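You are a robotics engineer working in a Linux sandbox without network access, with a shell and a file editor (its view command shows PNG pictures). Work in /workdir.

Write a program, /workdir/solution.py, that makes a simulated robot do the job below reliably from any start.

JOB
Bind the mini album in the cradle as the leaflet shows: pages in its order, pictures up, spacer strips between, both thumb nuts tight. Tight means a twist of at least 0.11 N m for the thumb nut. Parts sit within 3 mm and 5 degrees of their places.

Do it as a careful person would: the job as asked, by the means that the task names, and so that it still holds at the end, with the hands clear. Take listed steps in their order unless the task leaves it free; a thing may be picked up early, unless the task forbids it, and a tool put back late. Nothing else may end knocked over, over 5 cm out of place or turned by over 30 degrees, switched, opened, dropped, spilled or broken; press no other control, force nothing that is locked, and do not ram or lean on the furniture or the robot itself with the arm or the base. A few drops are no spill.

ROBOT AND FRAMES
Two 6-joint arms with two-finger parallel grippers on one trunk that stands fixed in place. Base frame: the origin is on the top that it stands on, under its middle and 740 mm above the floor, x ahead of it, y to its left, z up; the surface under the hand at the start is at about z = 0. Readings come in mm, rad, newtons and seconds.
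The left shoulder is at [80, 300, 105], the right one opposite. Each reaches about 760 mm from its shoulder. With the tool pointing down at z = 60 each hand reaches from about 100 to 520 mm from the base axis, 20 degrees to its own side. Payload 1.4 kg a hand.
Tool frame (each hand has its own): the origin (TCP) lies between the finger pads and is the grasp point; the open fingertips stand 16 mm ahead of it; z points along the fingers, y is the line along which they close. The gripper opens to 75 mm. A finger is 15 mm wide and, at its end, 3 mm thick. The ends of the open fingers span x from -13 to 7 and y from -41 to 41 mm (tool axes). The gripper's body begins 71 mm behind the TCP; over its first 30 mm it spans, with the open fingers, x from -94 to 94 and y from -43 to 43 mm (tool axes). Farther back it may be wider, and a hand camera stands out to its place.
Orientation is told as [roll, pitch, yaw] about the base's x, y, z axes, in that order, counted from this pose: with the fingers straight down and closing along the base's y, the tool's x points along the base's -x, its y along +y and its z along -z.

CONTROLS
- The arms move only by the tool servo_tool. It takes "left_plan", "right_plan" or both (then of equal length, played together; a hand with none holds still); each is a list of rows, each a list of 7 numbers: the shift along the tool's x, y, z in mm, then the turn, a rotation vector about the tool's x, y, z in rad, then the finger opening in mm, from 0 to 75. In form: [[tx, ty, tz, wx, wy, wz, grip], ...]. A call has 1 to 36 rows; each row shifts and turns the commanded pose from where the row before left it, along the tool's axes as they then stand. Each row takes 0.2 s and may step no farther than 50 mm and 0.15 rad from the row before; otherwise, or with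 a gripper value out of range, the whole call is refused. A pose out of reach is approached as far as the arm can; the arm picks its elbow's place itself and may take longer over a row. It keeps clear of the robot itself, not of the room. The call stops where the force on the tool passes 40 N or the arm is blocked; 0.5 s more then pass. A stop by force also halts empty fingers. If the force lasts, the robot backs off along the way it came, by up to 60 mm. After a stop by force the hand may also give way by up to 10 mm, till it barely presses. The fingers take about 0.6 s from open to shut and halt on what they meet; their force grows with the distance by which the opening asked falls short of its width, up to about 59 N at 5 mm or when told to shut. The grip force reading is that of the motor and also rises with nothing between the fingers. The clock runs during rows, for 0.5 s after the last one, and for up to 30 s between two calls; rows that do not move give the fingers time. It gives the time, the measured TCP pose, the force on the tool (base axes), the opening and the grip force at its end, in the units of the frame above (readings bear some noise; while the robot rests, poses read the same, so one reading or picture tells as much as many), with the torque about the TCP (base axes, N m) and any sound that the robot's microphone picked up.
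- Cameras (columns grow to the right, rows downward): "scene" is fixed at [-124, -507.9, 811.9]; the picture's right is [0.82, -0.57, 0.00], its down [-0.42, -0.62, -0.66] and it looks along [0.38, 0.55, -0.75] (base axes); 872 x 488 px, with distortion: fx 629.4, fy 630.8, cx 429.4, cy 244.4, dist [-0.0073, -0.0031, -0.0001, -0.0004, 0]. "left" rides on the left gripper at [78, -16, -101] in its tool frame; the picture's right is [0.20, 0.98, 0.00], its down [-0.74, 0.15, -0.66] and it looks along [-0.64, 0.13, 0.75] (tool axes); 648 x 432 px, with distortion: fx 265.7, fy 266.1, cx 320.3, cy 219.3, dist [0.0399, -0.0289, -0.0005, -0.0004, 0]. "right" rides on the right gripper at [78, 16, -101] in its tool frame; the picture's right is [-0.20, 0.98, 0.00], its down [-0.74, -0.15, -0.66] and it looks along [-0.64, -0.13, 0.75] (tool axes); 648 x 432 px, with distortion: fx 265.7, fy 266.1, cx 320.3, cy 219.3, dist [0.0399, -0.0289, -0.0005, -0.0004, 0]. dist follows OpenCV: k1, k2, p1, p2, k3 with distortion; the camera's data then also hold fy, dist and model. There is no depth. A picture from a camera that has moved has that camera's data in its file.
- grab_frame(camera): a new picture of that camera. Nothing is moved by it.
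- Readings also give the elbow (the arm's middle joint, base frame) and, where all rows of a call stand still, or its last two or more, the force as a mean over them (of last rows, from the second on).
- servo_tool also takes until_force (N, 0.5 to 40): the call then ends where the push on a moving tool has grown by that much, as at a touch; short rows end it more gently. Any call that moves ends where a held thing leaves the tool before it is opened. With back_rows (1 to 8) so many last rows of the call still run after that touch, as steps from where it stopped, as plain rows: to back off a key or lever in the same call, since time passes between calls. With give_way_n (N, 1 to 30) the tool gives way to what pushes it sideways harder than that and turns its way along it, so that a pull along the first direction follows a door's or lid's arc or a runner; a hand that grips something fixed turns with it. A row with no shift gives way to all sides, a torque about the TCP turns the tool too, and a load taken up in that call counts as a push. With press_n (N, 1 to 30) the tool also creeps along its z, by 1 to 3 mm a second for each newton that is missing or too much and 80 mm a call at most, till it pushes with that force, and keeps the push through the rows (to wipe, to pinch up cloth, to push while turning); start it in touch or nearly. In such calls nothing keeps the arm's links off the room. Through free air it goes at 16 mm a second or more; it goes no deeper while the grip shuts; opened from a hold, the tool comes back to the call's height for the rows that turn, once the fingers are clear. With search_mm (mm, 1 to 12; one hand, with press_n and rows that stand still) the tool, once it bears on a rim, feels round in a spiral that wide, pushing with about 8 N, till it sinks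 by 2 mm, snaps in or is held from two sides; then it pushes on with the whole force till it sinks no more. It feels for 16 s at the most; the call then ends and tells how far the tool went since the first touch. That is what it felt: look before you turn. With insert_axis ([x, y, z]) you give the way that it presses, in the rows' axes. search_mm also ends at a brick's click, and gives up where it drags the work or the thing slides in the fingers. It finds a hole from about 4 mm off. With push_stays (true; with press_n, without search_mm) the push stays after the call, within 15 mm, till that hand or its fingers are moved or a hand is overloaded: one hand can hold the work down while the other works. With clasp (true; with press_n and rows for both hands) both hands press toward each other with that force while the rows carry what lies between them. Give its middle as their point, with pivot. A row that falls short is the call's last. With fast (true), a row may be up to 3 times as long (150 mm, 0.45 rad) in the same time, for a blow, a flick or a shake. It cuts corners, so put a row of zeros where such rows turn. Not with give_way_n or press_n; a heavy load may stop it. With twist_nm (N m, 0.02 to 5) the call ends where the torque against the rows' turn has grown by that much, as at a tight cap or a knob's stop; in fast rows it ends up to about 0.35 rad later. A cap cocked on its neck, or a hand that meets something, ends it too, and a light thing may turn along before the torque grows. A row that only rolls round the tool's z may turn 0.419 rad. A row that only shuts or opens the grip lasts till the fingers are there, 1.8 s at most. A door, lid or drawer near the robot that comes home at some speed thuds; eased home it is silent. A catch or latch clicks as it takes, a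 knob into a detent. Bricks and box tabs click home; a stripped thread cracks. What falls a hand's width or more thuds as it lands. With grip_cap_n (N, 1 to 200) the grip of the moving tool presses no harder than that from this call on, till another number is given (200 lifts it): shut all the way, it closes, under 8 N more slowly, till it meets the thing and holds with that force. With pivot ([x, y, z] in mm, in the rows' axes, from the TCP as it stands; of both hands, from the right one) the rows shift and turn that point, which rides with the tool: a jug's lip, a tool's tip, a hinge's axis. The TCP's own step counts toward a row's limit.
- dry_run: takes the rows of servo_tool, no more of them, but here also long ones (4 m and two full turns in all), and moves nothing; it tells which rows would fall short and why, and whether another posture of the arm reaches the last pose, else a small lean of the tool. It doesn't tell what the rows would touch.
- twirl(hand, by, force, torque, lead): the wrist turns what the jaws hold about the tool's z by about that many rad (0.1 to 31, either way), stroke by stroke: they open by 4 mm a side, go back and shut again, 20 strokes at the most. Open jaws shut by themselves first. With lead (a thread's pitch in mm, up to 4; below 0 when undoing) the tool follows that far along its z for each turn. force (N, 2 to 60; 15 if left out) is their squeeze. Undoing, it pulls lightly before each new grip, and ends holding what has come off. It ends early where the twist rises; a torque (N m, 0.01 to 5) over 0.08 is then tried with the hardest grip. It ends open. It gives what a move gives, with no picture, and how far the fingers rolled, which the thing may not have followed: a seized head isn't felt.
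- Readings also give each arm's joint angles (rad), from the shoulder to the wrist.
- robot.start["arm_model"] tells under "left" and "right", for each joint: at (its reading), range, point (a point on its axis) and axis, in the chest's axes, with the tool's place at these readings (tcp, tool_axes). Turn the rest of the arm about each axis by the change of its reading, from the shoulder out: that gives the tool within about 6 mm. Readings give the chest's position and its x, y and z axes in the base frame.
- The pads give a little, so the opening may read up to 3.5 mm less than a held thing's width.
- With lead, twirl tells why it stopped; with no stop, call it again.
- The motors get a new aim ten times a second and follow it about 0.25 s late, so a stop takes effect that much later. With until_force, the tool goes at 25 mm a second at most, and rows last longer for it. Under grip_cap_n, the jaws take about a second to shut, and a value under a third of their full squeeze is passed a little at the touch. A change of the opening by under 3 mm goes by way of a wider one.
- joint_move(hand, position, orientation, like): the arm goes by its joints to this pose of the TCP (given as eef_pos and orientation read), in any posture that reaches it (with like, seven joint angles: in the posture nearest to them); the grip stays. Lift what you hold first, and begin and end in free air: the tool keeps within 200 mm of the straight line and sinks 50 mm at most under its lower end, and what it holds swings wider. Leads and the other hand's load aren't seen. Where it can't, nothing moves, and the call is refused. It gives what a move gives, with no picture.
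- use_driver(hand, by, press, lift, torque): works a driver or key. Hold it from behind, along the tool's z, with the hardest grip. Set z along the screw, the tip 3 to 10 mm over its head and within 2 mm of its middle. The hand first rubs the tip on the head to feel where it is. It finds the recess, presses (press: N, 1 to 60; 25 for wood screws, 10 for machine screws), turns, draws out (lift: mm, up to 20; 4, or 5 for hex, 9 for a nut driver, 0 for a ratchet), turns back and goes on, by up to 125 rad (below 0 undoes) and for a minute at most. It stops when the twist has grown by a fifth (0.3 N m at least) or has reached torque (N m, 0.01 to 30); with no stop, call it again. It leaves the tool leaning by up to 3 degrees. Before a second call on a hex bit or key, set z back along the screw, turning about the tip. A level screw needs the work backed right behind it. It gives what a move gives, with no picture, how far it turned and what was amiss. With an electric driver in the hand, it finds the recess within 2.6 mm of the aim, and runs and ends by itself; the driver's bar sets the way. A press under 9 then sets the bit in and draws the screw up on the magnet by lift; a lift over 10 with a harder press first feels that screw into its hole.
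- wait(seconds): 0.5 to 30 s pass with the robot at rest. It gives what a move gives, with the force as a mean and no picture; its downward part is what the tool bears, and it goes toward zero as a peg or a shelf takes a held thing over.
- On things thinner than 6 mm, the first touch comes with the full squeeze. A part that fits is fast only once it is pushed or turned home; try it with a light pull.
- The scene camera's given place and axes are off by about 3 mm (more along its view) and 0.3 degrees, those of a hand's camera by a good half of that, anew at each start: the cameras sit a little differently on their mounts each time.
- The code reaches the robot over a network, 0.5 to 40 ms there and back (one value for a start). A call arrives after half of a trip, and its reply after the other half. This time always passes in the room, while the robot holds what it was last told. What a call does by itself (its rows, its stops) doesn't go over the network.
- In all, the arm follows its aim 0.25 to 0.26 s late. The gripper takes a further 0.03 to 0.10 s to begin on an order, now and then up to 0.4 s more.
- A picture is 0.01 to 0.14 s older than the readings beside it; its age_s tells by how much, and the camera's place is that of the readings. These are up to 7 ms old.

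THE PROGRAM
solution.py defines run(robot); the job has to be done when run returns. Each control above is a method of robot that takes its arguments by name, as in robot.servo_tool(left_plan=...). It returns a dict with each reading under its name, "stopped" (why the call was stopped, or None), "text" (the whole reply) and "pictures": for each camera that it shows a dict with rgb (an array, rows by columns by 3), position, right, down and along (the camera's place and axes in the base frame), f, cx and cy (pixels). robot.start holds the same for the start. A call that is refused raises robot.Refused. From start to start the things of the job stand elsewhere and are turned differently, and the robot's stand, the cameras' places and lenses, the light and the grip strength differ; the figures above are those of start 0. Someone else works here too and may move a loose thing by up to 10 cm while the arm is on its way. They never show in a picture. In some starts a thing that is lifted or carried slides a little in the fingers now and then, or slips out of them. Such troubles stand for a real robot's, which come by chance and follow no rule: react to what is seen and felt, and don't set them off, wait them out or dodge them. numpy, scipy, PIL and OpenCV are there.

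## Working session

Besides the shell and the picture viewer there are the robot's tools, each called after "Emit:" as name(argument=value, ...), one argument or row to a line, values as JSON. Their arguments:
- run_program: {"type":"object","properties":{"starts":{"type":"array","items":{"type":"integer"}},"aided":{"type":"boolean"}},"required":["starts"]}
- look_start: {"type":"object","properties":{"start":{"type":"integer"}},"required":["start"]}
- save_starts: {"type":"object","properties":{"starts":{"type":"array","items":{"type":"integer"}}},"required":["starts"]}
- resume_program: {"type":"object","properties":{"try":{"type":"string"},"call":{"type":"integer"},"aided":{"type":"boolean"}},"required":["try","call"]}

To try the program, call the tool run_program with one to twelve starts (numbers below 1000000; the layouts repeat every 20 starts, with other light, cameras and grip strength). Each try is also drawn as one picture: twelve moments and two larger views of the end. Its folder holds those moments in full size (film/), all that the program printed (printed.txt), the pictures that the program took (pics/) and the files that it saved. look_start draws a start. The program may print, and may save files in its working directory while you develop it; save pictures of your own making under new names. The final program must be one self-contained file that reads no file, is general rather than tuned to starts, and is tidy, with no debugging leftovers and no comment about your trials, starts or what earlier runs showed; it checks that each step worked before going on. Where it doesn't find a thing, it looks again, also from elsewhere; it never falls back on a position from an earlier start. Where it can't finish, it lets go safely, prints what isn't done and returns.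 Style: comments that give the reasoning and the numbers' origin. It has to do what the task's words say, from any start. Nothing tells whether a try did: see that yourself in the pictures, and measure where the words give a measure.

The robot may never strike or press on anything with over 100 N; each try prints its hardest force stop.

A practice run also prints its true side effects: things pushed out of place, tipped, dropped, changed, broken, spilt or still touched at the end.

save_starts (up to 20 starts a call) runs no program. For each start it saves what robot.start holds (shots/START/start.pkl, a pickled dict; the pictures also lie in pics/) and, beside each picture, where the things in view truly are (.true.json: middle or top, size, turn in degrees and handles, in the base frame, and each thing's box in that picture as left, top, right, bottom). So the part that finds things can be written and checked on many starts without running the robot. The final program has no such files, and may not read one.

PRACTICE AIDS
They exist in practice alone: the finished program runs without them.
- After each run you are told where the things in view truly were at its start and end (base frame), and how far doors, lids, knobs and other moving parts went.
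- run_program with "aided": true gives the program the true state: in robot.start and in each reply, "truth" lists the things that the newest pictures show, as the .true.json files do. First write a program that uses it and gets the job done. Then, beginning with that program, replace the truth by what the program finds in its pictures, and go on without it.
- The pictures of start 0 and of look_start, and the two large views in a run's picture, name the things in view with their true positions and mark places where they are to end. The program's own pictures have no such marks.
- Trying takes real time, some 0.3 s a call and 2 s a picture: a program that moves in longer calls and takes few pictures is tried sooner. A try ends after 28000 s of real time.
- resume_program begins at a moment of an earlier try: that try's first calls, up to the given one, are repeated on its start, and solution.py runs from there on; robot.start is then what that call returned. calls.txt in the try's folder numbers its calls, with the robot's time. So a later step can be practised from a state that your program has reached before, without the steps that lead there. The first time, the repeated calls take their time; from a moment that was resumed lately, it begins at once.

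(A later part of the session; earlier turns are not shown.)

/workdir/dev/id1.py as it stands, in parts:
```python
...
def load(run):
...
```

```bash
cd /workdir; sed -n 1,330p src/70_job.py
```

```text
# ---------------------------------------------------------------------------
# The job
# ---------------------------------------------------------------------------

CLEAR = 95.0    # fingertips travel this high: the posts reach up to z = 76, a nut on a post's tip to 86
SQUEEZE = 30.0  # N, for carrying
DEPTH = 9.5     # the fingertips reach this far below a part on a rest, so that it may slide some way
SEATED = 3.5    # mm: a picture gives a part's height to 2 mm, and one that has caught is 5 mm high or more
STROKE = 1.8    # rad that the hand turns to either side of straight ahead; the last joint ends at 2.06
TWIST = 0.16    # N m: the 0.11 asked for, and half as much again for the coarse torque reading
ATTEMPTS = 5


class Trouble(Exception):
    """A step did not work."""


def note(*a):
    pass


Plan = namedtuple("Plan", "cost arm grasp pose seat")


class Job:
    def __init__(self, robot):
        self.robot = robot
        self.left, self.right = self.arms = [Arm(robot, name) for name in ("left", "right")]
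        self.working = None  # the arm that is out of its parking place
        self.mat = None
        self.cradle, self.post_cover, self.top_cover = Cradle(), PostCover(), PatternedCover()
        self.pages = {colour: Page(colour) for colour in PAGE_COLOURS}
        self.strips, self.nuts = [Strip() for _ in range(5)], [Nut() for _ in range(2)]
        self.parts = [self.post_cover, self.top_cover, *self.pages.values(), *self.strips, *self.nuts]
        self.album = Album()

    @property
    def missing(self):
        """The parts that are not yet in their places."""
        return [part for part in self.parts if part not in self.album.parts + self.album.nuts]

    # -- getting about --

    def rise(self, arm):
        arm.go(raised(arm.pose, max(CLEAR + FINGERTIP - arm.pose[2, 3], 3)), pace=15, fine=True)

    def park(self):
        """The arms refuse to bring their tools closer together than some 200 mm."""
        if self.working:
            self.travel(self.working, upright(230, self.working.side * 370, 190, 0))
            self.working = None

    def engage(self, arm):
        """Have the other arm make way."""
        if self.working is not arm:
            self.park()
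        self.working = arm

    def way_to(self, arm, goal):
        """Up, across and down."""
        here, height = arm.pose, CLEAR + FINGERTIP
        if np.linalg.norm((goal - here)[:2, 3]) < 12 and np.linalg.norm(difference(here, goal)[3:]) < 0.3:
            return [goal]
        return [raised(pose, height - pose[2, 3]) for pose in (here, goal) if pose[2, 3] < height - 3] + [goal]

    def travel(self, arm, goal):
        self.engage(arm)
        for _ in range(4):  # a row at the edge of the reach may fall short, which ends the call
            if arm.go(*self.way_to(arm, goal), pace=25 if arm.load else 35):
                return
            if arm.reading["stopped"]:
                break
        raise Trouble(f"the {arm.name} arm did not get through")

    # -- finding things --

    def find_mat(self):
        self.mat = find_mat(View(self.robot.start["pictures"]["scene"]))
        if self.mat is None:
            for arm in self.arms:  # they may hide too much of it
                self.travel(arm, upright(150, arm.side * 520, 250, arm.side * 1.2))
                self.working = None
            self.mat = find_mat(View(self.robot.grab_frame(camera="scene")["pictures"]["scene"]))
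        if self.mat is None:
            raise Trouble("the mat is not to be seen")
        # The scene camera misplaces the mat by up to 20 mm, the hand at its start pose by about 3 mm.
        self.left.mat = self.mat
        if self.left.look().sure:
            self.mat = shift(*(self.left.read_pose() - self.left.pose)[:2, 3]) @ self.mat
        for arm in self.arms:
            arm.mat, arm.sightings = self.mat, []
            arm.look()

    def survey(self, lanes):
        """Pictures from lines along the mat, so many mm beyond its middle, each camera looking inward."""
        views = []
        for arm in (self.right, self.left):
            for lane, distance in product(lanes, (325, 195, 80)):
                self.travel(arm, self.mat @ upright(lane, arm.side * distance, 125, -arm.side * np.pi / 2))
                views.append(arm.look())
        return [view for view in views if view.sure]

    def find_cradle(self, views):
        """Someone may have moved it. Once parts lie in it, the uppermost tells where it may be."""
        cradle, album = self.cradle, self.album
        if cradle.pose is None:
            cradle.pose = next(iter(search(cradle, views, self.mat, MAT_TOP)), None)
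            return cradle.pose is not None

        def cradle_share(change):
            pose = change @ cradle.pose
            return fit(cradle.edges, nearest_views(views, pose), pose, LYING).share

        top = album.parts[-1] if album.parts else cradle
        was = album.place_of(top, album.thick - top.thick) if album.parts else cradle.pose
        result = fit_around(top, nearest_views(views, was), was, LYING)
        note('cradle', result.share, result.count, difference(was, result.pose))
        # It may also be where it was, hidden by something that has fallen onto it.
        poses = [result.pose] if top.is_shown_by(result) else [was, *search(top, views, self.mat, was[2, 3])]
        change = max((level(*pose[:2, 3], 0, wrap(yaw_of(pose) - yaw_of(was), top.period)) @ shift(*-was[:2, 3])
                      for pose in poses), key=cradle_share)
        for thing in [cradle, album, *self.parts]:  # the loose parts among them are sought anew
            if thing.pose is not None:
                thing.pose = change @ thing.pose
        return True

    def left_on_album(self, part, views):
        """The pose of a part that was last seen over the cradle, if it is still there."""
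        if part.pose is None or not self.cradle.covers(part.pose):
            return None
        result = fit_around(part, nearest_views(views, part.pose), part.pose, (1, 1, 3, 0.05, 0.05, 0.02))
        note('left on album', part.name, result.share, result.count, difference(part.pose, result.pose))
        return result.pose if part.is_shown_by(result) else None

    def find_parts(self, parts, views):
        """Give each of these parts, in their order, the best pose that nothing else has taken."""
        for part in parts:
            part.pose = self.left_on_album(part, views)
        for part in parts:
            for support in part.supports:
                if part.pose is None:
                    alike = [other for other in parts if other.name == part.name and other.pose is None]
                    for other, pose in zip(alike, search(part, views, self.mat, support, [self.cradle, *parts])):
                        other.pose = pose

    def look_round(self, wanted):
        """Find the cradle and the loose parts anew; look from elsewhere too while a wanted one is not found.

        Of like parts, the wanted one is found last. So one that has fallen is cleared away first.
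        """
        loose = [part for part in self.missing if all(part is not arm.load for arm in self.arms)]
        loose.sort(key=lambda part: part in wanted)
        views, lost = [], [self.cradle]
        for lanes in ((0,), (-95, 85)):
            views += self.survey(lanes)
            if views and self.find_cradle(views):
                self.find_parts(loose, views)
                lost = [part for part in wanted if part.pose is None]
                note('found', [(part.name, None if part.pose is None else part.pose[:3, 3].round().tolist()) for part in loose])
                if not lost:
                    return
        for part in lost:
            if part is not self.cradle:
                part.pose = search_fallen(part, views, self.mat, [other for other in self.parts if other.name == part.name])
            if part.pose is None:
                raise Trouble(f"the {part.name} is not to be found")
            note('fallen', part.name, part.pose[:3, 3], np.degrees(tilt_of(part.pose)))

    def read_leaflet(self):
        arm, views = self.left, []
        for places in (((100, -40, 220), (100, 130, 220)), ((70, 45, 260), (110, -110, 200), (110, 220, 200))):
            arm.grip = 0.0  # shut fingers hide less of it
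            for place in places:
                self.travel(arm, self.mat @ frame(turn((0, -0.7, 0)), place) @ FINGERS_DOWN)
                views.append(arm.look())
            arm.grip = WIDE_OPEN
            order = page_order(views, self.mat)
            if order:
                return [self.pages[colour] for colour in order]
        raise Trouble("the leaflet cannot be read")

    # -- planning --

    def grasp_of(self, part, yaw, lean):
        """The tool's pose in a part's frame: across its width, leaning about the line along which it closes."""
        if isinstance(part, Nut):
            depth = -1.5  # beside its collar, just off what it stands on
        elif abs(part.pose[2, 3] - RAIL_TOP) < 1 and tilt_of(part.pose) < 0.02:
            depth = min(DEPTH, POST_TOP - 4.5 - self.album.thick)  # off the stack until it is 4 mm down the posts
        else:
            depth = 2.0   # they bear lightly on whatever it lies on
        middle = part.thick / 2
        return upright(0, 0, middle, yaw) @ frame(turn((0, lean, 0))) @ shift(z=middle + depth - FINGERTIP)

    def over_seat(self, arm, seat, in_hand, height):
        """The strain and the tool's pose that holds a part over its seat, this high above the album's underside.

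        At the end of its reach the tool cannot point straight down. A board may then roll a
        little about the line of its holes, which still lets it slide down the posts.
        """
        options = []
        for roll in (0, 0.05, -0.05, 0.1, -0.1):
            rolled = frame(turn((roll, 0, 0)), (0, POST_Y, height)) @ shift(y=-POST_Y)
            goal = self.album.pose @ rolled @ seat @ inverse(in_hand)
            options.append((arm.strain(goal) + 0.4 * abs(roll), goal))
            if options[-1][0] < 0.02:
                break
        return min(options, key=lambda option: option[0])

    def holding(self, arm, height):
        """The tool's pose that holds its load over the load's seat."""
        return self.over_seat(arm, arm.load.seat, arm.in_hand, height)[1]

    def choices(self, arm, part):
        """The ways to handle a part: the tool's yaw on it, which of its like poses counts, and its seat."""
        if not isinstance(part, Nut):
            return [(yaw, part.pose @ level(0, 0, 0, half), part.seat)
                    for yaw in (0, np.pi) for half in np.arange(0, 6, part.period)]
        ahead = arm.bearing(self.album.pose) - yaw_of(self.album.pose)
        aside = (0, 1.1, -1.1)[part.misses % 3]  # something beside the nut may have been in a finger's way
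        pose = level(*part.pose[:3, 3], arm.bearing(part.pose) + aside)
        return [(0, pose, level(x, POST_Y, 0, ahead + 0.5 * STROKE)) for x in self.album.free_posts]

    def plans(self, part):
        """The arms and grasps that suit both taking and placing, the easiest first."""
        options = []
        for lean in (0, 0.12, -0.12, 0.25, -0.25):
            for arm in self.arms:
                for yaw, pose, seat in self.choices(arm, part):
                    grasp = self.grasp_of(part, yaw, lean)
                    taking = arm.strain(pose @ grasp)
                    if taking < AT_LIMIT + 0.3:
                        placing = self.over_seat(arm, seat, inverse(grasp), part.rim + 3)[0]
                        far = sum(arm.distance(place) for place in (pose, self.album.pose @ seat))
                        cost = taking + 3 * placing + 0.15 * abs(lean) + 2e-5 * far
                        options.append(Plan(cost, arm, grasp, pose, seat))
            options.sort(key=lambda option: -option.cost)
            while options and options[-1].cost < 0.035:  # good enough to spare the reckoning of more
                yield options.pop()
        yield from reversed(options)

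    def choose_album_pose(self):
        """The cradle takes the album either way round. The leaflet has the posts on the far side."""
        options = []
        for yaw in (0, np.pi):
            self.album.pose = pose = self.cradle.pose @ level(0, 0, Cradle.ledge, yaw)
            cost = max(next((plan.cost for plan in self.plans(part)), np.inf)
                       for part in (self.post_cover, self.top_cover, *self.pages.values()))
            options.append((cost - 0.2 * (inverse(self.mat) @ pose)[0, 1], pose))
            note('album option', np.degrees(yaw_of(pose)), cost)
        self.album.pose = min(options, key=lambda option: option[0])[1]

    # -- taking and letting go --

    def see_lying(self, arm, part):
        view = arm.look()
        result = fit_around(part, [view], part.pose, LYING)
        note('lying', part.name, view.sure, result.share, result.count, difference(part.pose, result.pose))
        if not part.is_shown_by(result):
            raise Trouble(f"the {part.name} is no longer where it was")
        part.pose = result.pose

    def see_held(self, arm, leeway=None):
        """Measure the load; it may have slid in the fingers. Gives the picture."""
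        part = arm.load
        if not arm.spans(part):
            raise Trouble(f"the {part.name} has slipped out of the fingers")
        view = arm.look()
        result = fit_around(part, [view], arm.pose @ arm.in_hand, leeway or part.slip, enough=arm.load_share - 0.04)
        note('held', part.name, view.sure, result.share, result.count, difference(arm.in_hand, inverse(arm.pose) @ result.pose), arm.opening, arm.read('contact_force'))
        if result.share < part.least_held_share or result.count < part.least_count:
            raise Trouble(f"the {part.name} is not in the fingers as it was")
        part.pose, arm.in_hand, arm.load_share = result.pose, inverse(arm.pose) @ result.pose, result.share
        return view

    def reach_for(self, arm, part, grasp):
        """Bring the open fingers down round the part."""
        def goal(height):
            pose = part.pose @ raised(grasp, height)
            return frame(arm.nearest(pose)[:3, :3], pose[:3, 3])

        arm.grip = part.width + 13
        self.travel(arm, goal(part.height + 27))
        self.see_lying(arm, part)
        for attempt in range(5):
            # The rests' cross-bars, 4 mm high, lie 9 mm beside the parts: the fingers close in before they pass them.
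            free = arm.go(goal(0 if attempt else 4), pace=8, fine=attempt > 0, until_force=2 * TOUCH)
            self.see_lying(arm, part)
            error = (goal(0) - arm.pose)[:3, 3]
            note('grasp error', error, arm.read('contact_force'))
            if arm.presses or not free:
                if carry(inverse(part.pose) @ arm.pose, (0, 0, FINGERTIP))[2] > part.thick / 2 + 2:
                    raise Trouble(f"the fingers met something beside the {part.name}")
                return
            if attempt and abs(error[2]) < 0.9 + 0.2 * attempt and np.linalg.norm(error[:2]) < 1.2 + 0.3 * attempt:
                return
            arm.grip = part.width + 8

    def take(self, arm, part, grasp):
        self.reach_for(arm, part, grasp)
        arm.set_grip(0, grip_cap_n=SQUEEZE)
        note('shut', arm.opening, arm.read('finger_force'))
        if not arm.spans(part):
            raise Trouble(f"the fingers did not close on the {part.name}")
        # Shutting centres and squares the part between the fingers.
        x, _, z = (inverse(arm.pose) @ part.pose)[:3, 3]
        arm.load, arm.in_hand, arm.load_share = part, frame(inverse(grasp)[:3, :3], (x, 0, z)), 1.0
        arm.taken_from = start = arm.pose
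        if isinstance(part, Nut):  # while its height is still known, a picture shows where it sits along the pads
            self.see_held(arm, LYING)
        elif self.album.spears(part):  # hanging aslant on a post, it is wedged till it lies level
            start = level(*part.pose[:2, 3], carry(part.pose, part.holes)[:, 2].max(), yaw_of(part.pose))
            start = start @ inverse(arm.in_hand)
            arm.go(start, pace=3, fine=True)
        arm.go(raised(start, 18), pace=6, fine=not arm.presses)  # in touch, the lag is not the friction's
        self.see_held(arm)

    def fetch(self, part):
        """The arm that holds the part, after taking it if need be."""
        for arm in self.arms:
            if arm.load is part:
                return arm
        if part.pose is None:
            raise Trouble(f"the {part.name} is not in sight")
        for cost, arm, grasp, pose, seat in self.plans(part):
            self.engage(arm)
            if not arm.meets_itself(*self.way_to(arm, raised(pose @ grasp, -4))):
                note('PLAN', part.name, arm.name, cost, grasp[:3, 0])
                part.pose, part.seat = pose, seat
                self.take(arm, part, grasp)
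```

```bash
cd /workdir; sed -n 331,600p src/70_job.py; cat src/80_run.py build.py dev/hooks.py dev/run0.py dev/drop1.py dev/lib.py
```

```text
                return arm
        raise Trouble(f"the {part.name} is out of reach")

    def let_go(self, arm, width):
        """Open a little, for a picture stands 5 mm from a strip, and rise straight up."""
        arm.set_grip(width + 3.5)
        arm.load = None
        arm.go(raised(arm.pose, 16), pace=8, fine=True)
        arm.grip = WIDE_OPEN
        self.rise(arm)

    # -- stacking --

    def see_cradle(self, view, boxes):
        result = fit_around(self.cradle, [view], self.cradle.pose, (4, 4, 0.05, 0.001, 0.001, 0.06), boxes)
        note('cradle', result.share, result.count, difference(self.cradle.pose, result.pose))
        if not self.cradle.is_shown_by(result):
            raise Trouble("the cradle is no longer where it was")
        self.album.pose = result.pose @ inverse(self.cradle.pose) @ self.album.pose
        self.cradle.pose = result.pose

    def see_album(self, view, boxes):
        """The top part shows where the posts are to within its play on them, their own outlines show the rest."""
        album, top = self.album, self.album.parts[-1]
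        middle, seat = np.mean(top.holes, axis=0), album.place_of(top, album.thick - top.thick)
        # Until the nuts are tight, the boards sag by up to 2 degrees about the line of their holes.
        result = fit_about(middle, top.edges, [view], seat, (1.5, 1.5, 0.2, 0.03, 0.003, 0.02), boxes)
        if not top.is_shown_by(result):
            note('album', view.sure, result.share, result.count, difference(seat, result.pose))
            raise Trouble("the album is no longer where it was")
        rough = level(*carry(result.pose, middle)[:2], album.pose[2, 3], yaw_of(result.pose @ inverse(top.seat)))
        rough = rough @ shift(y=-POST_Y)
        marks = fit(album.marks, [view], rough, (0.5, 0.5, 0.05, 0.001, 0.001, 0.007), boxes, reaches=(3, 2, 2))
        note('album', view.sure, result.share, result.count, marks.share, marks.count, difference(album.pose, marks.pose), (marks.pose - rough)[:2, 3])
        album.pose = marks.pose

    def line_up(self, arm):
        """Bring the load to 2.5 mm above its rim, by way of a point above that.

        A joint that reverses first stands still for some 0.015 rad, which bends the path by up to
        3 mm. So the joints arrive on their way down, and a smaller tilt than that is left as it is.
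        """
        here, rim = arm.pose, arm.load.rim
        change = difference(here, self.holding(arm, rim + 2.5))
        if np.linalg.norm(change[3:5]) < 0.012:
            change[3:5] = 0
        goal = moved(here, change)
        lift = rim + 3 - self.album.misfit(arm.load, 0)[1].min()
        way = [raised(here, lift)] if lift > 2.4 else []
        arm.go(*way, raised(goal, 6), goal, pace=3, fine=not way)  # in touch, the lag is not the friction's

    def guide_down(self, arm, end):
        """Lower the load to the height end() above the album's underside, lined up as it passes its rim.

        A post's tip finds a hole from 1.4 mm off, and each move errs by about 0.35 mm.
        """
        part, rim, catches = arm.load, arm.load.rim, 0
        for step in range(25):
            self.see_held(arm)
            aside, heights = self.album.misfit(part, 0)
            pressing = arm.presses
            note('guide', aside, heights, pressing)
            if heights.max() < rim - 1 and aside < part.play:
                if pressing or heights.max() < end() + 1:
                    return
                goal = self.holding(arm, max(end(), heights.mean() - 12))
            elif not pressing and aside < 0.55 + 0.03 * step and heights.max() < rim + 5 and np.ptp(heights) < 2:
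                goal = raised(arm.pose, max(end() - 1, rim - 5) - heights.mean())
            else:
                catches += pressing or heights.min() < rim - 1
                if catches > 4:
                    break
                self.line_up(arm)
                continue
            arm.go(goal, pace=3, fine=True, until_force=2.5 * TOUCH)
        raise Trouble(f"the {part.name} caught on its way down")

    def set_on(self, arm, end):
        """Bring the load to its seat, by way of a place beside it from which the seat can be seen."""
        part = arm.load
        above = self.holding(arm, part.rim + (18 if self.album.parts else 29))
        self.travel(arm, shift(*self.album.pose[:2, 1] * -(35 + part.width / 2)) @ above)
        view = self.see_held(arm)
        (self.see_album if self.album.parts else self.see_cradle)(view, part.boxes(part.pose))
        arm.go(self.holding(arm, part.rim + 18), self.holding(arm, part.rim + 8), pace=20)
        self.guide_down(arm, end)

    def is_threaded(self, part):
        """Whether the part lies over its seat, at whatever height."""
        if part.pose is None:
            return False
        aside, heights = self.album.misfit(part, 0)
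        return aside < 4 and heights.max() < part.rim - 1

    def press_down(self, arm, part):
        """A board that has stuck on the posts slides on when the shut fingers push between them."""
        def over(height):
            return self.album.pose @ upright(0, POST_Y, height + FINGERTIP, yaw)

        yaw = arm.bearing(self.album.pose) - yaw_of(self.album.pose)
        arm.grip = 0.0
        self.travel(arm, over(POST_TOP + 8))
        arm.go(over(self.album.thick + part.thick), pace=4, until_force=2 * TOUCH)
        self.let_go(arm, 0)

    def see_seated(self, arm, part):
        """Measure the part that was let go over its seat. Gives whether it is down, and the picture."""
        view, height = arm.look(), self.album.thick
        seat = self.album.place_of(part, height)
        results = [fit_around(part, [view], guess, (1, 1, 3, 0.05, 0.05, 0.02), enough=1) for guess in (seat, part.pose)]
        result = results[int(results[1].share > results[0].share + 0.03)]
        part.pose = result.pose
        note('seated', result.share, result.count, difference(seat, result.pose), *self.album.misfit(part, height))
        if not part.is_shown_by(result):
            raise Trouble(f"the {part.name} is not on its seat")
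        return np.abs(self.album.misfit(part, height)[1]).max() < SEATED, view

    def stack(self, part):
        def end():
            """The fingertips come down on the stack before the part does; it slides the rest of the way."""
            reach = -carry(inverse(arm.in_hand), (0, 0, FINGERTIP))[2]
            return self.album.thick + max(0, reach + 0.5) if self.album.parts else 0

        if self.is_threaded(part):  # it has slipped out of the fingers into place
            arm = min(self.arms, key=lambda arm: arm.distance(self.album.pose))
            self.travel(arm, upright(*self.album.pose[:2, 3], CLEAR + FINGERTIP, arm.bearing(self.album.pose)))
        else:
            arm = self.fetch(part)
            self.set_on(arm, end)
            self.let_go(arm, part.width)
        down, view = self.see_seated(arm, part)
        if not down and self.album.parts and self.is_threaded(part):
            self.press_down(arm, part)
            down, view = self.see_seated(arm, part)
        if not down:
            raise Trouble(f"the {part.name} has caught above its seat")
        self.album.parts.append(part)

    # -- the nuts --

    def at_nut(self, arm, nut, angle, height=0):
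        """The tool's pose round a nut on its post, turned by an angle from straight ahead, its tips at the head's foot."""
        return upright(*nut.pose[:2, 3], nut.pose[2, 3] + 3 + FINGERTIP + height, arm.bearing(nut.pose) + angle)

    def see_nut(self, arm, nut):
        """One picture leaves the nut's distance open; the newest one from another side settles that."""
        view = arm.look()
        nut.views = [other for other in nut.views if np.linalg.norm(other.eye - view.eye) > 80][-1:] + [view]
        result = fit_around(nut, nut.views, level(*nut.pose[:3, 3], 0), (2.1, 2.1, 2.1, 0.002, 0.002, 0.002))
        note('nut', view.sure, len(nut.views), result.share, result.count, (inverse(self.album.pose) @ result.pose)[:3, 3], (inverse(self.album.pose) @ arm.pose)[:3, 3])
        nut.pose = result.pose
        if not (nut.is_shown_by(result) and self.is_threaded(nut)):
            raise Trouble("the thumb nut is not on its post")

    def grip_nut(self, arm, nut):
        """Close round the nut at the start of a stroke."""
        for attempt in range(4):
            self.see_nut(arm, nut)
            goal = self.at_nut(arm, nut, STROKE)
            if np.linalg.norm((goal - arm.pose)[:3, 3]) < 1.0 + 0.2 * attempt:
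                break
            arm.go(goal, pace=5, fine=True, until_force=2.5 * TOUCH)
        arm.set_grip(0, grip_cap_n=40)  # the pads then slip on the knurl at about 0.3 N m, which spares the thread
        if not arm.spans(nut):
            raise Trouble("the fingers did not close on the thumb nut")

    def turn_nut(self, arm, nut, angle, pace):
        """Turn the held nut clockwise. Tells whether the twist stopped that."""
        start = frame(arm.pose[:3, :3], np.r_[nut.pose[:2, 3], arm.pose[2, 3]])
        arm.swivel(start, nut.pose[:3, 3], -angle, pace, twist_nm=TWIST)
        note('turned', arm.read('moment'), arm.read('contact_force'), float(yaw_of(inverse(start) @ arm.pose)))
        return "torque" in (arm.reading["stopped"] or "")

    def screw_down(self, nut):
        """With a pitch of 1 mm, the 6.4 mm from the post's tip to the cover take a dozen strokes."""
        arm = min(self.arms, key=lambda arm: 2e-5 * arm.distance(nut.pose) + max(
            arm.strain(self.at_nut(arm, nut, angle)) for angle in (-STROKE, 0, STROKE)))
        arm.grip, nut.views, stops = nut.width + 14, (), 0
        self.travel(arm, self.at_nut(arm, nut, 0, 20))
        self.see_nut(arm, nut)
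        self.travel(arm, self.at_nut(arm, nut, STROKE, 20))
        for _ in range(22):
            self.grip_nut(arm, nut)
            # A stop comes 0.25 s late. So after one, a short slow stroke checks that the nut holds the twist.
            stopped = self.turn_nut(arm, nut, *((0.5, 0.03) if stops else (2 * STROKE, 0.13)))
            stops = stops + 1 if stopped else 0
            if stops == 2:
                break
            arm.set_grip(nut.width + 14)
            self.see_nut(arm, nut)
            back = wrap(arm.bearing(nut.pose) - yaw_of(arm.pose @ FINGERS_DOWN)) + STROKE
            arm.swivel(self.at_nut(arm, nut, STROKE - back), nut.pose[:3, 3], back, 0.35, fast=True)
        self.let_go(arm, nut.width + 8)
        self.see_nut(arm, nut)
        if stops < 2 or self.album.misfit(nut, self.album.thick)[1].max() > 2:
            raise Trouble("the thumb nut did not come down tight")
        self.album.nuts.append(nut)

    def fasten(self, nut):
        if not self.is_threaded(nut):
            arm = self.fetch(nut)
            self.set_on(arm, lambda: POST_TOP - 2)  # there its thread meets the post's
            # Half a turn before letting go makes the thread bite.
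            arm.swivel(arm.pose, nut.pose[:3, 3], -1.5 * STROKE, 0.13, twist_nm=TWIST)
            self.let_go(arm, nut.width + 4)
        self.screw_down(nut)

    # -- the whole --

    def free_hand(self):
        """After a mishap: rise clear, and let go of whatever is not carried freely."""
        arm = self.working
        if arm and arm.load and not self.is_threaded(arm.load):
            self.rise(arm)
            if arm.spans(arm.load):
                return
        if arm:
            self.let_go(arm, arm.opening + 3 if arm.opening > 5 else 0)

    def put_back(self):
        for arm in self.arms:
            if arm.load:
                self.travel(arm, raised(arm.taken_from, 20))
                arm.go(raised(arm.taken_from, 1), pace=4, until_force=2 * TOUCH)
                self.let_go(arm, arm.load.width + 4)

    def persist(self, step, part):
        """Whatever goes wrong, things may no longer be where they were: look round, then go on from there."""
        for attempt in range(ATTEMPTS):
            try:
                if attempt in (2, 4):  # the hold itself may be at fault
                    self.put_back()
                if attempt:
                    self.look_round([part])
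                return step(part)
            except Trouble as trouble:
                print(f"Trouble: {trouble}.")
                note('TROUBLE', trouble)
                part.misses += 1
                self.free_hand()
        raise Trouble(f"{ATTEMPTS} attempts at the {part.name} have failed")

    def bind(self):
        self.find_mat()
        self.look_round(self.parts)
        pages = self.read_leaflet()
        note([page.name for page in pages])
        self.choose_album_pose()
        self.persist(self.stack, self.post_cover)
        for strip, board in zip(self.strips, [*pages, self.top_cover]):
            self.persist(self.stack, strip)
            self.persist(self.stack, board)
        for nut in self.nuts:
            self.persist(self.fasten, nut)
        self.persist(self.fasten, self.album.nuts.pop(0))  # tightening the second may have eased the first

    def clear_hands(self):
        self.free_hand()
        self.put_back()
        self.park()
def run(robot):
    job = Job(robot)
    for step in (job.bind, job.clear_hands):
        try:
            step()
        except (Trouble, robot.Refused) as trouble:
            print(f"Stopped: {trouble}.")
    if job.missing:
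        print("Not done: " + ", ".join(part.name for part in job.missing) + ".")
    else:
        print("The album is bound and both nuts are tight.")
import glob,sys
files=sorted(glob.glob('/workdir/src/[0-9]*.py'))+['/workdir/dev/'+a for a in sys.argv[1:]]
parts=[open(f).read().strip('\n') for f in files]
open('/workdir/solution.py','w').write('\n\n\n'.join(parts)+'\n')
compile(open('/workdir/solution.py').read(),'solution.py','exec'); print('built',len(open('/workdir/solution.py').read().split('\n')),'lines')
import pickle, time, sys, traceback, io, os
np.set_printoptions(precision=2, suppress=True, linewidth=200)
LOG = []
class Counting:
    def __init__(self, robot, n=0):
        self.robot, self.n, self.start, self.Refused, self.truth = robot, n, robot.start, robot.Refused, None
        self.clock = 0
    def __getattr__(self, name):
        f = getattr(self.robot, name)
        def call(**k):
            self.n += 1
            r = f(**k)
            if 'truth' in r: self.truth = r['truth']
            if 'clock' in r: self.clock = r['clock']
            if r.get('stopped'): note('STOP', name, r['stopped'])
            m = [l for l in r.get('text', '').split('\n') if 'sound' in l.lower() or 'heard' in l.lower()]
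            if m or name == 'twirl': note('TEXT', name, m if name != 'twirl' else r['text'][:400])
            return r
        return call
ROBOT = None
_look = Arm.look
def _logged_look(self, *a, **k):
    view = _look(self, *a, **k)
    f = sys._getframe(1)
    view.index = len(LOG)
    LOG.append(dict(h=self.name, rgb=cv2.imencode('.png', view.rgb.astype(np.uint8))[1], lens=(view.focal, view.centre, view.dist), pose=view.pose, told=view.told,
                    free=np.packbits(view.free), sure=view.sure, mat_colour=view.mat_colour, mount=self.mount, opening=self.opening, tool=self.pose, mat=self.mat,
                    where=f.f_code.co_name + '<' + f.f_back.f_code.co_name, clock=self.reading['clock'], truth=ROBOT.truth, call=ROBOT.n,
                    in_hand=self.in_hand, load=self.load and self.load.name, joints=self.joints))
    return view
Arm.look = _logged_look
def save_log():
    for k in range(0, len(LOG), 70): pickle.dump(LOG[k:k + 70], open('views%02d.pkl' % (k // 70), 'wb'))
NOTES = open('notes.txt', 'w')
def note(*a):
    def f(x):
        if isinstance(x, np.ndarray) and x.shape == (6,) and a[0] not in ('guide',): x = x * [1, 1, 1, 57.3, 57.3, 57.3]
        return '%.2f' % x if isinstance(x, float) else ' '.join(str(x).split())
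    print('#%d c%d %.0fs' % (len(LOG) - 1, ROBOT.n, ROBOT.clock), *map(f, a), file=NOTES, flush=True)
class _P(pickle.Pickler):
    def persistent_id(self, obj):
        if isinstance(obj, type) and globals().get(obj.__name__) is obj and obj.__module__ == __name__: return obj.__name__
        if isinstance(obj, Counting): return '@robot'
class _U(pickle.Unpickler):
    def persistent_load(self, pid):
        return ROBOT if pid == '@robot' else None if pid == '@none' else globals()[pid]
def save_state(job, tag=''):
    readings = [a.reading for a in job.arms]
    for a in job.arms: a.reading = {k: v for k, v in a.reading.items() if k != 'pictures'}; a.finger_views = a.finger_views if len(a.finger_views) < 5 else [None] * 5
    _P(open('state_%d.pkl' % ROBOT.n, 'wb')).dump(job)
    note('STATE', ROBOT.n, tag)
def load_state(run, call):
    return _U(open(f'/workdir/runs/{run}/state_{call}.pkl', 'rb')).load()
def true_of(thing):
    t = ROBOT.truth or []
    t = t['things'] if isinstance(t, dict) else t
    key = thing.name if 'cover' in thing.name else thing.name.split()[-1]
    t = [x for x in t if x['name'].endswith(key)]
    if not t or thing.pose is None: return None
    x = min(t, key=lambda x: np.linalg.norm(np.array(x['centre']) - thing.pose[:3, 3] - (0, 0, thing.height / 2)))
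    return x['centre'], x['yaw'], x['tilt'], x['foot_top_z']
_persist = Job.persist
def _logged_persist(self, step, part):
    save_state(self, part.name)
    _persist(self, step, part)
    note('TRUE', true_of(part), part.pose[:3, 3])
Job.persist = _logged_persist
_see_nut = Job.see_nut
def _logged_nut(self, arm, nut):
    _see_nut(self, arm, nut)
    if ROBOT.truth: note('true', true_of(nut))
Job.see_nut = _logged_nut
_run = run
_init = Job.__init__
def _keep(self, robot):
    global JOB
    _init(self, robot); JOB = self
Job.__init__ = _keep
def run(robot):
    global ROBOT
    ROBOT = Counting(robot)
    try:
        _run(ROBOT)
    except Exception:
        print(traceback.format_exc()[-600:])
    save_state(JOB, 'end')
    save_log()
# full job; some parts are dropped on the way once, and some beliefs are shifted as if a thing had been moved
_set_on, _fetch = Job.set_on, Job.fetch
DONE = set()
def _dropping(self, arm, end):
    part = arm.load; k = self.parts.index(part)
    if k in DROPS and k not in DONE:
        DONE.add(k)
        self.rise(arm)
        a = arm.pose; b = shift(*self.album.pose[:2, 1] * -(35 + part.width / 2)) @ self.holding(arm, part.rim + 18)
        b = raised(b, max(0, a[2, 3] - b[2, 3])); d = difference(a, b); f = RNG.uniform(0, 0.7)
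        if f > 0.1: arm.go(moved(a, d * f), pace=25)
        arm.grip = part.width + 12
        arm.go(moved(arm.pose, np.r_[unit(d[:3]) * 20, 0, 0, 0]), pace=20)
        arm.set_grip(0); part.pose = arm.pose @ arm.in_hand
        arm.look(); note('DROP', part.name, f, true_of(part))
    elif k in SHIFTS and k not in DONE:
        DONE.add(k)
        change = level(*self.cradle.pose[:2, 3] + RNG.uniform(-40, 40, 2), 0, RNG.uniform(-.4, .4)) @ shift(*-self.cradle.pose[:2, 3])
        for t in [self.cradle, self.album, *self.album.parts, *self.album.nuts]: t.pose = change @ t.pose
        note('SHIFTED', change[:2, 3])
    _set_on(self, arm, end)
Job.set_on = _dropping
_run1 = run
def run(robot):
    global RNG, DROPS, SHIFTS
    RNG = np.random.default_rng(int(abs(robot.start['left_eef_pos'][0] * 1000 + robot.start['right_eef_pos'][2] * 77)))
    DROPS = {int(RNG.integers(0, 2)), int(RNG.integers(2, 6)), int(RNG.integers(6, 11)), int(RNG.integers(11, 13))}
    SHIFTS = {int(RNG.integers(0, 13))}
    _run1(robot)
import glob,pickle,sys
for _f in sorted(glob.glob('/workdir/src/[0-9]*.py')): exec(compile(open(_f).read(),_f,'exec'))
from mont import mont
np.set_printoptions(precision=2,suppress=True,linewidth=200)
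def calviews(s):
    am,log=pickle.load(open(f'/workdir/runs/004_start{s}/log.pkl','rb')); _,loc=pickle.load(open(f'/workdir/dev/loc{s}.pkl','rb'))
    out={}
    for k,h,tag,r,p0,R0,p,R,i in loc:
        if tag in('small','rot'): continue
        c=View(log[k][2]['pictures'][h]); c.pose=frame(R,p); c.r=r; c.h=h; c.tag=tag; out[k]=c
    return out
def overlay(view,items,sc=4,pad=12,gain=1.3,rot=True,box=None):
    """items: (rows,pose)"""
    uvs=[view.pixels(carry(T,r[:,:3])) for r,T in items]
    a=np.vstack(uvs); a=a[np.all((a>0)&(a<view.size),1)]
    lo=np.maximum(a.min(0)-pad,0).astype(int); hi=np.minimum(a.max(0)+pad,view.size).astype(int)
    if box: lo,hi=np.array(box[:2]),np.array(box[2:])
    im=cv2.resize(np.clip(view.rgb[lo[1]:hi[1],lo[0]:hi[0]]*gain,0,255).astype(np.uint8),None,fx=sc,fy=sc,interpolation=cv2.INTER_CUBIC)
    for k,uv in enumerate(uvs):
        for p in uv[view.shows(uv)]: cv2.circle(im,tuple(np.round(((p-lo+.5)*sc-.5)*16).astype(int)),14,[(0,255,0),(255,0,255),(0,255,255)][k%3],-1,cv2.LINE_AA,4)
    return im[::-1,::-1].copy() if rot else im
def loadviews(run,only=None):
    import os
    L=sum((pickle.load(open(f,'rb')) for f in sorted(glob.glob(f'/workdir/runs/{run}/views*.pkl'))),[]); out=[]
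    for k,d in enumerate(L):
        if only is not None and k not in only: out.append(None); continue
        v=View.__new__(View); v.rgb=cv2.imdecode(d['rgb'],1).astype(np.float32); v.soft=cv2.GaussianBlur(v.rgb,(0,0),.6); v.size=np.array(v.rgb.shape[1::-1])
        v.focal,v.centre,v.dist=d['lens']; v.free=np.unpackbits(d['free']).reshape(v.rgb.shape[:2]); v.index=k
        for a in d:
            if a not in('rgb','lens','free'): setattr(v,a,d[a])
        out.append(v)
    return out
def u8(a,g=1): return (np.asarray(a)*g).clip(0,255).astype(np.uint8)
```

Emit:
save_starts(
  starts=[43,100,101,102,103,104,105,106,107,108,109,110,111,112,113,114,115,116,117,118],
)

```text
shots/43: start.pkl, pics/000_scene.true.json, pics/000_right.true.json, pics/000_left.true.json
shots/100: start.pkl, pics/000_scene.true.json, pics/000_right.true.json, pics/000_left.true.json
shots/101: start.pkl, pics/000_scene.true.json, pics/000_right.true.json, pics/000_left.true.json
shots/102: start.pkl, pics/000_scene.true.json, pics/000_right.true.json, pics/000_left.true.json
shots/103: start.pkl, pics/000_scene.true.json, pics/000_right.true.json, pics/000_left.true.json
shots/104: start.pkl, pics/000_scene.true.json, pics/000_right.true.json, pics/000_left.true.json
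shots/105: start.pkl, pics/000_scene.true.json, pics/000_right.true.json, pics/000_left.true.json
shots/106: start.pkl, pics/000_scene.true.json, pics/000_right.true.json, pics/000_left.true.json
shots/107: start.pkl, pics/000_scene.true.json, pics/000_right.true.json, pics/000_left.true.json
shots/108: start.pkl, pics/000_scene.true.json, pics/000_right.true.json, pics/000_left.true.json
shots/109: start.pkl, pics/000_scene.true.json, pics/000_right.true.json, pics/000_left.true.json
shots/110: start.pkl, pics/000_scene.true.json, pics/000_right.true.json, pics/000_left.true.json
shots/111: start.pkl, pics/000_scene.true.json, pics/000_right.true.json, pics/000_left.true.json
shots/112: start.pkl, pics/000_scene.true.json, pics/000_right.true.json, pics/000_left.true.json
shots/113: start.pkl, pics/000_scene.true.json, pics/000_right.true.json, pics/000_left.true.json
shots/114: start.pkl, pics/000_scene.true.json, pics/000_right.true.json, pics/000_left.true.json
shots/115: start.pkl, pics/000_scene.true.json, pics/000_right.true.json, pics/000_left.true.json
shots/116: start.pkl, pics/000_scene.true.json, pics/000_right.true.json, pics/000_left.true.json
shots/117: start.pkl, pics/000_scene.true.json, pics/000_right.true.json, pics/000_left.true.json
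shots/118: start.pkl, pics/000_scene.true.json, pics/000_right.true.json, pics/000_left.true.json
```

```bash
cd /workdir; ls shots/3 shots/3/pics; python -c "
import json,glob
d=json.load(open(glob.glob('shots/3/pics/*scene.true.json')[0]))
t=d['things'] if isinstance(d,dict) else d
for x in t: print({k:x[k] for k in x if k in('name','centre','size','yaw','top')})
"; cat dev/mont.py
```

```text
shots/3:
pics
start.pkl

shots/3/pics:
000_left.json
000_left.png
000_left.true.json
000_right.json
000_right.png
000_right.true.json
000_scene.json
000_scene.png
000_scene.true.json
{'name': 'binding cradle', 'centre': [280.0, 20.0, 23.0], 'size': [150.0, 100.0, 30.0], 'yaw': -90.0}
{'name': 'post cover', 'centre': [275.0, -295.0, 42.0], 'size': [114.0, 60.0, 44.0], 'yaw': -90.0}
{'name': 'spacer strip', 'centre': [232.0, -145.0, 22.0], 'size': [110.0, 20.0, 4.0], 'yaw': -89.0}
{'name': 'album page', 'centre': [385.0, 181.0, 23.0], 'size': [119.0, 58.0, 6.0], 'yaw': -87.0}
{'name': 'spacer strip', 'centre': [286.0, -145.0, 22.0], 'size': [110.0, 20.0, 4.0], 'yaw': -92.0}
{'name': 'album page', 'centre': [275.0, 331.0, 23.0], 'size': [119.0, 58.0, 6.0], 'yaw': -89.0}
{'name': 'spacer strip', 'centre': [340.0, -145.0, 22.0], 'size': [110.0, 20.0, 4.0], 'yaw': -90.0}
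{'name': 'album page', 'centre': [385.0, 331.0, 23.0], 'size': [119.0, 58.0, 6.0], 'yaw': -91.0}
{'name': 'spacer strip', 'centre': [394.0, -145.0, 22.0], 'size': [110.0, 20.0, 4.0], 'yaw': -88.0}
{'name': 'album page', 'centre': [275.0, 181.0, 23.0], 'size': [119.0, 58.0, 6.0], 'yaw': -93.0}
{'name': 'spacer strip', 'centre': [448.0, -145.0, 22.0], 'size': [110.0, 20.0, 4.0], 'yaw': -91.0}
{'name': 'patterned cover', 'centre': [385.0, -295.0, 22.0], 'size': [114.0, 60.0, 3.0], 'yaw': -92.0}
{'name': 'thumb nut', 'centre': [410.0, 55.0, 14.0], 'size': [20.0, 20.0, 12.0], 'yaw': 90.0}
{'name': 'thumb nut', 'centre': [410.0, -15.0, 14.0], 'size': [20.0, 20.0, 12.0], 'yaw': 90.0}
{'name': 'drying rest', 'centre': [330.0, -295.0, 14.0], 'size': [98.0, 210.0, 12.0], 'yaw': -90.0}
{'name': 'drying rest', 'centre': [330.0, 335.0, 14.0], 'size': [98.0, 210.0, 12.0], 'yaw': -90.0}
import sys
from PIL import Image, ImageDraw
def mont(files,out,cols=2,scale=1.0,rot=True,crop=None):
    ims=[]
    for f in files:
        im=Image.open(f).convert('RGB') if isinstance(f,str) else Image.fromarray(f)
        if crop: im=im.crop(crop)
        if rot: im=im.rotate(180)
        im=im.resize((int(im.width*scale),int(im.height*scale)),Image.LANCZOS)
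        if isinstance(f,str): ImageDraw.Draw(im).text((3,3),f.split('/')[-1],fill=(255,255,0))
        ims.append(im)
    w=max(i.width for i in ims);h=max(i.height for i in ims)
    W=Image.new('RGB',(w*cols,h*((len(ims)+cols-1)//cols)))
    for k,im in enumerate(ims): W.paste(im,((k%cols)*w,(k//cols)*h))
    W.save(out)
if __name__=='__main__':
    mont(sys.argv[5:],sys.argv[1],int(sys.argv[2]),float(sys.argv[3]),bool(int(sys.argv[4])))
```

Emit:
save_starts(
  starts=[119,120,121,122,123,124,125,126,127,128,129,130,131,132,133,134,135,136,137,138],
)

```text
shots/119: start.pkl, pics/000_scene.true.json, pics/000_right.true.json, pics/000_left.true.json
shots/120: start.pkl, pics/000_scene.true.json, pics/000_right.true.json, pics/000_left.true.json
shots/121: start.pkl, pics/000_scene.true.json, pics/000_right.true.json, pics/000_left.true.json
shots/122: start.pkl, pics/000_scene.true.json, pics/000_right.true.json, pics/000_left.true.json
shots/123: start.pkl, pics/000_scene.true.json, pics/000_right.true.json, pics/000_left.true.json
shots/124: start.pkl, pics/000_scene.true.json, pics/000_right.true.json, pics/000_left.true.json
shots/125: start.pkl, pics/000_scene.true.json, pics/000_right.true.json, pics/000_left.true.json
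shots/126: start.pkl, pics/000_scene.true.json, pics/000_right.true.json, pics/000_left.true.json
shots/127: start.pkl, pics/000_scene.true.json, pics/000_right.true.json, pics/000_left.true.json
shots/128: start.pkl, pics/000_scene.true.json, pics/000_right.true.json, pics/000_left.true.json
shots/129: start.pkl, pics/000_scene.true.json, pics/000_right.true.json, pics/000_left.true.json
shots/130: start.pkl, pics/000_scene.true.json, pics/000_right.true.json, pics/000_left.true.json
shots/131: start.pkl, pics/000_scene.true.json, pics/000_right.true.json, pics/000_left.true.json
shots/132: start.pkl, pics/000_scene.true.json, pics/000_right.true.json, pics/000_left.true.json
shots/133: start.pkl, pics/000_scene.true.json, pics/000_right.true.json, pics/000_left.true.json
shots/134: start.pkl, pics/000_scene.true.json, pics/000_right.true.json, pics/000_left.true.json
shots/135: start.pkl, pics/000_scene.true.json, pics/000_right.true.json, pics/000_left.true.json
shots/136: start.pkl, pics/000_scene.true.json, pics/000_right.true.json, pics/000_left.true.json
shots/137: start.pkl, pics/000_scene.true.json, pics/000_right.true.json, pics/000_left.true.json
shots/138: start.pkl, pics/000_scene.true.json, pics/000_right.true.json, pics/000_left.true.json
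```

Emit:
save_starts(
  starts=[139,140,141,142,143,144,145,146,147,148,149,150,151,152,153,154,155,156,157,158],
)

```text
shots/139: start.pkl, pics/000_scene.true.json, pics/000_right.true.json, pics/000_left.true.json
shots/140: start.pkl, pics/000_scene.true.json, pics/000_right.true.json, pics/000_left.true.json
shots/141: start.pkl, pics/000_scene.true.json, pics/000_right.true.json, pics/000_left.true.json
shots/142: start.pkl, pics/000_scene.true.json, pics/000_right.true.json, pics/000_left.true.json
shots/143: start.pkl, pics/000_scene.true.json, pics/000_right.true.json, pics/000_left.true.json
shots/144: start.pkl, pics/000_scene.true.json, pics/000_right.true.json, pics/000_left.true.json
shots/145: start.pkl, pics/000_scene.true.json, pics/000_right.true.json, pics/000_left.true.json
shots/146: start.pkl, pics/000_scene.true.json, pics/000_right.true.json, pics/000_left.true.json
shots/147: start.pkl, pics/000_scene.true.json, pics/000_right.true.json, pics/000_left.true.json
shots/148: start.pkl, pics/000_scene.true.json, pics/000_right.true.json, pics/000_left.true.json
shots/149: start.pkl, pics/000_scene.true.json, pics/000_right.true.json, pics/000_left.true.json
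shots/150: start.pkl, pics/000_scene.true.json, pics/000_right.true.json, pics/000_left.true.json
shots/151: start.pkl, pics/000_scene.true.json, pics/000_right.true.json, pics/000_left.true.json
shots/152: start.pkl, pics/000_scene.true.json, pics/000_right.true.json, pics/000_left.true.json
shots/153: start.pkl, pics/000_scene.true.json, pics/000_right.true.json, pics/000_left.true.json
shots/154: start.pkl, pics/000_scene.true.json, pics/000_right.true.json, pics/000_left.true.json
shots/155: start.pkl, pics/000_scene.true.json, pics/000_right.true.json, pics/000_left.true.json
shots/156: start.pkl, pics/000_scene.true.json, pics/000_right.true.json, pics/000_left.true.json
shots/157: start.pkl, pics/000_scene.true.json, pics/000_right.true.json, pics/000_left.true.json
shots/158: start.pkl, pics/000_scene.true.json, pics/000_right.true.json, pics/000_left.true.json
```

```bash
cd /workdir; python dev/mont.py pics/t12.png 4 0.45 0 $(for s in 100 101 102 103 104 105 106 107 108 109 110 111 112 113 114 115 116 117 118 43; do echo shots/$s/pics/000_scene.png; done); python dev/mont.py pics/t13.png 4 0.55 1 $(for s in 43 100 101 102 103 104 ; do echo shots/$s/pics/000_left.png shots/$s/pics/000_right.png; done)
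```

```text
(no output)
```

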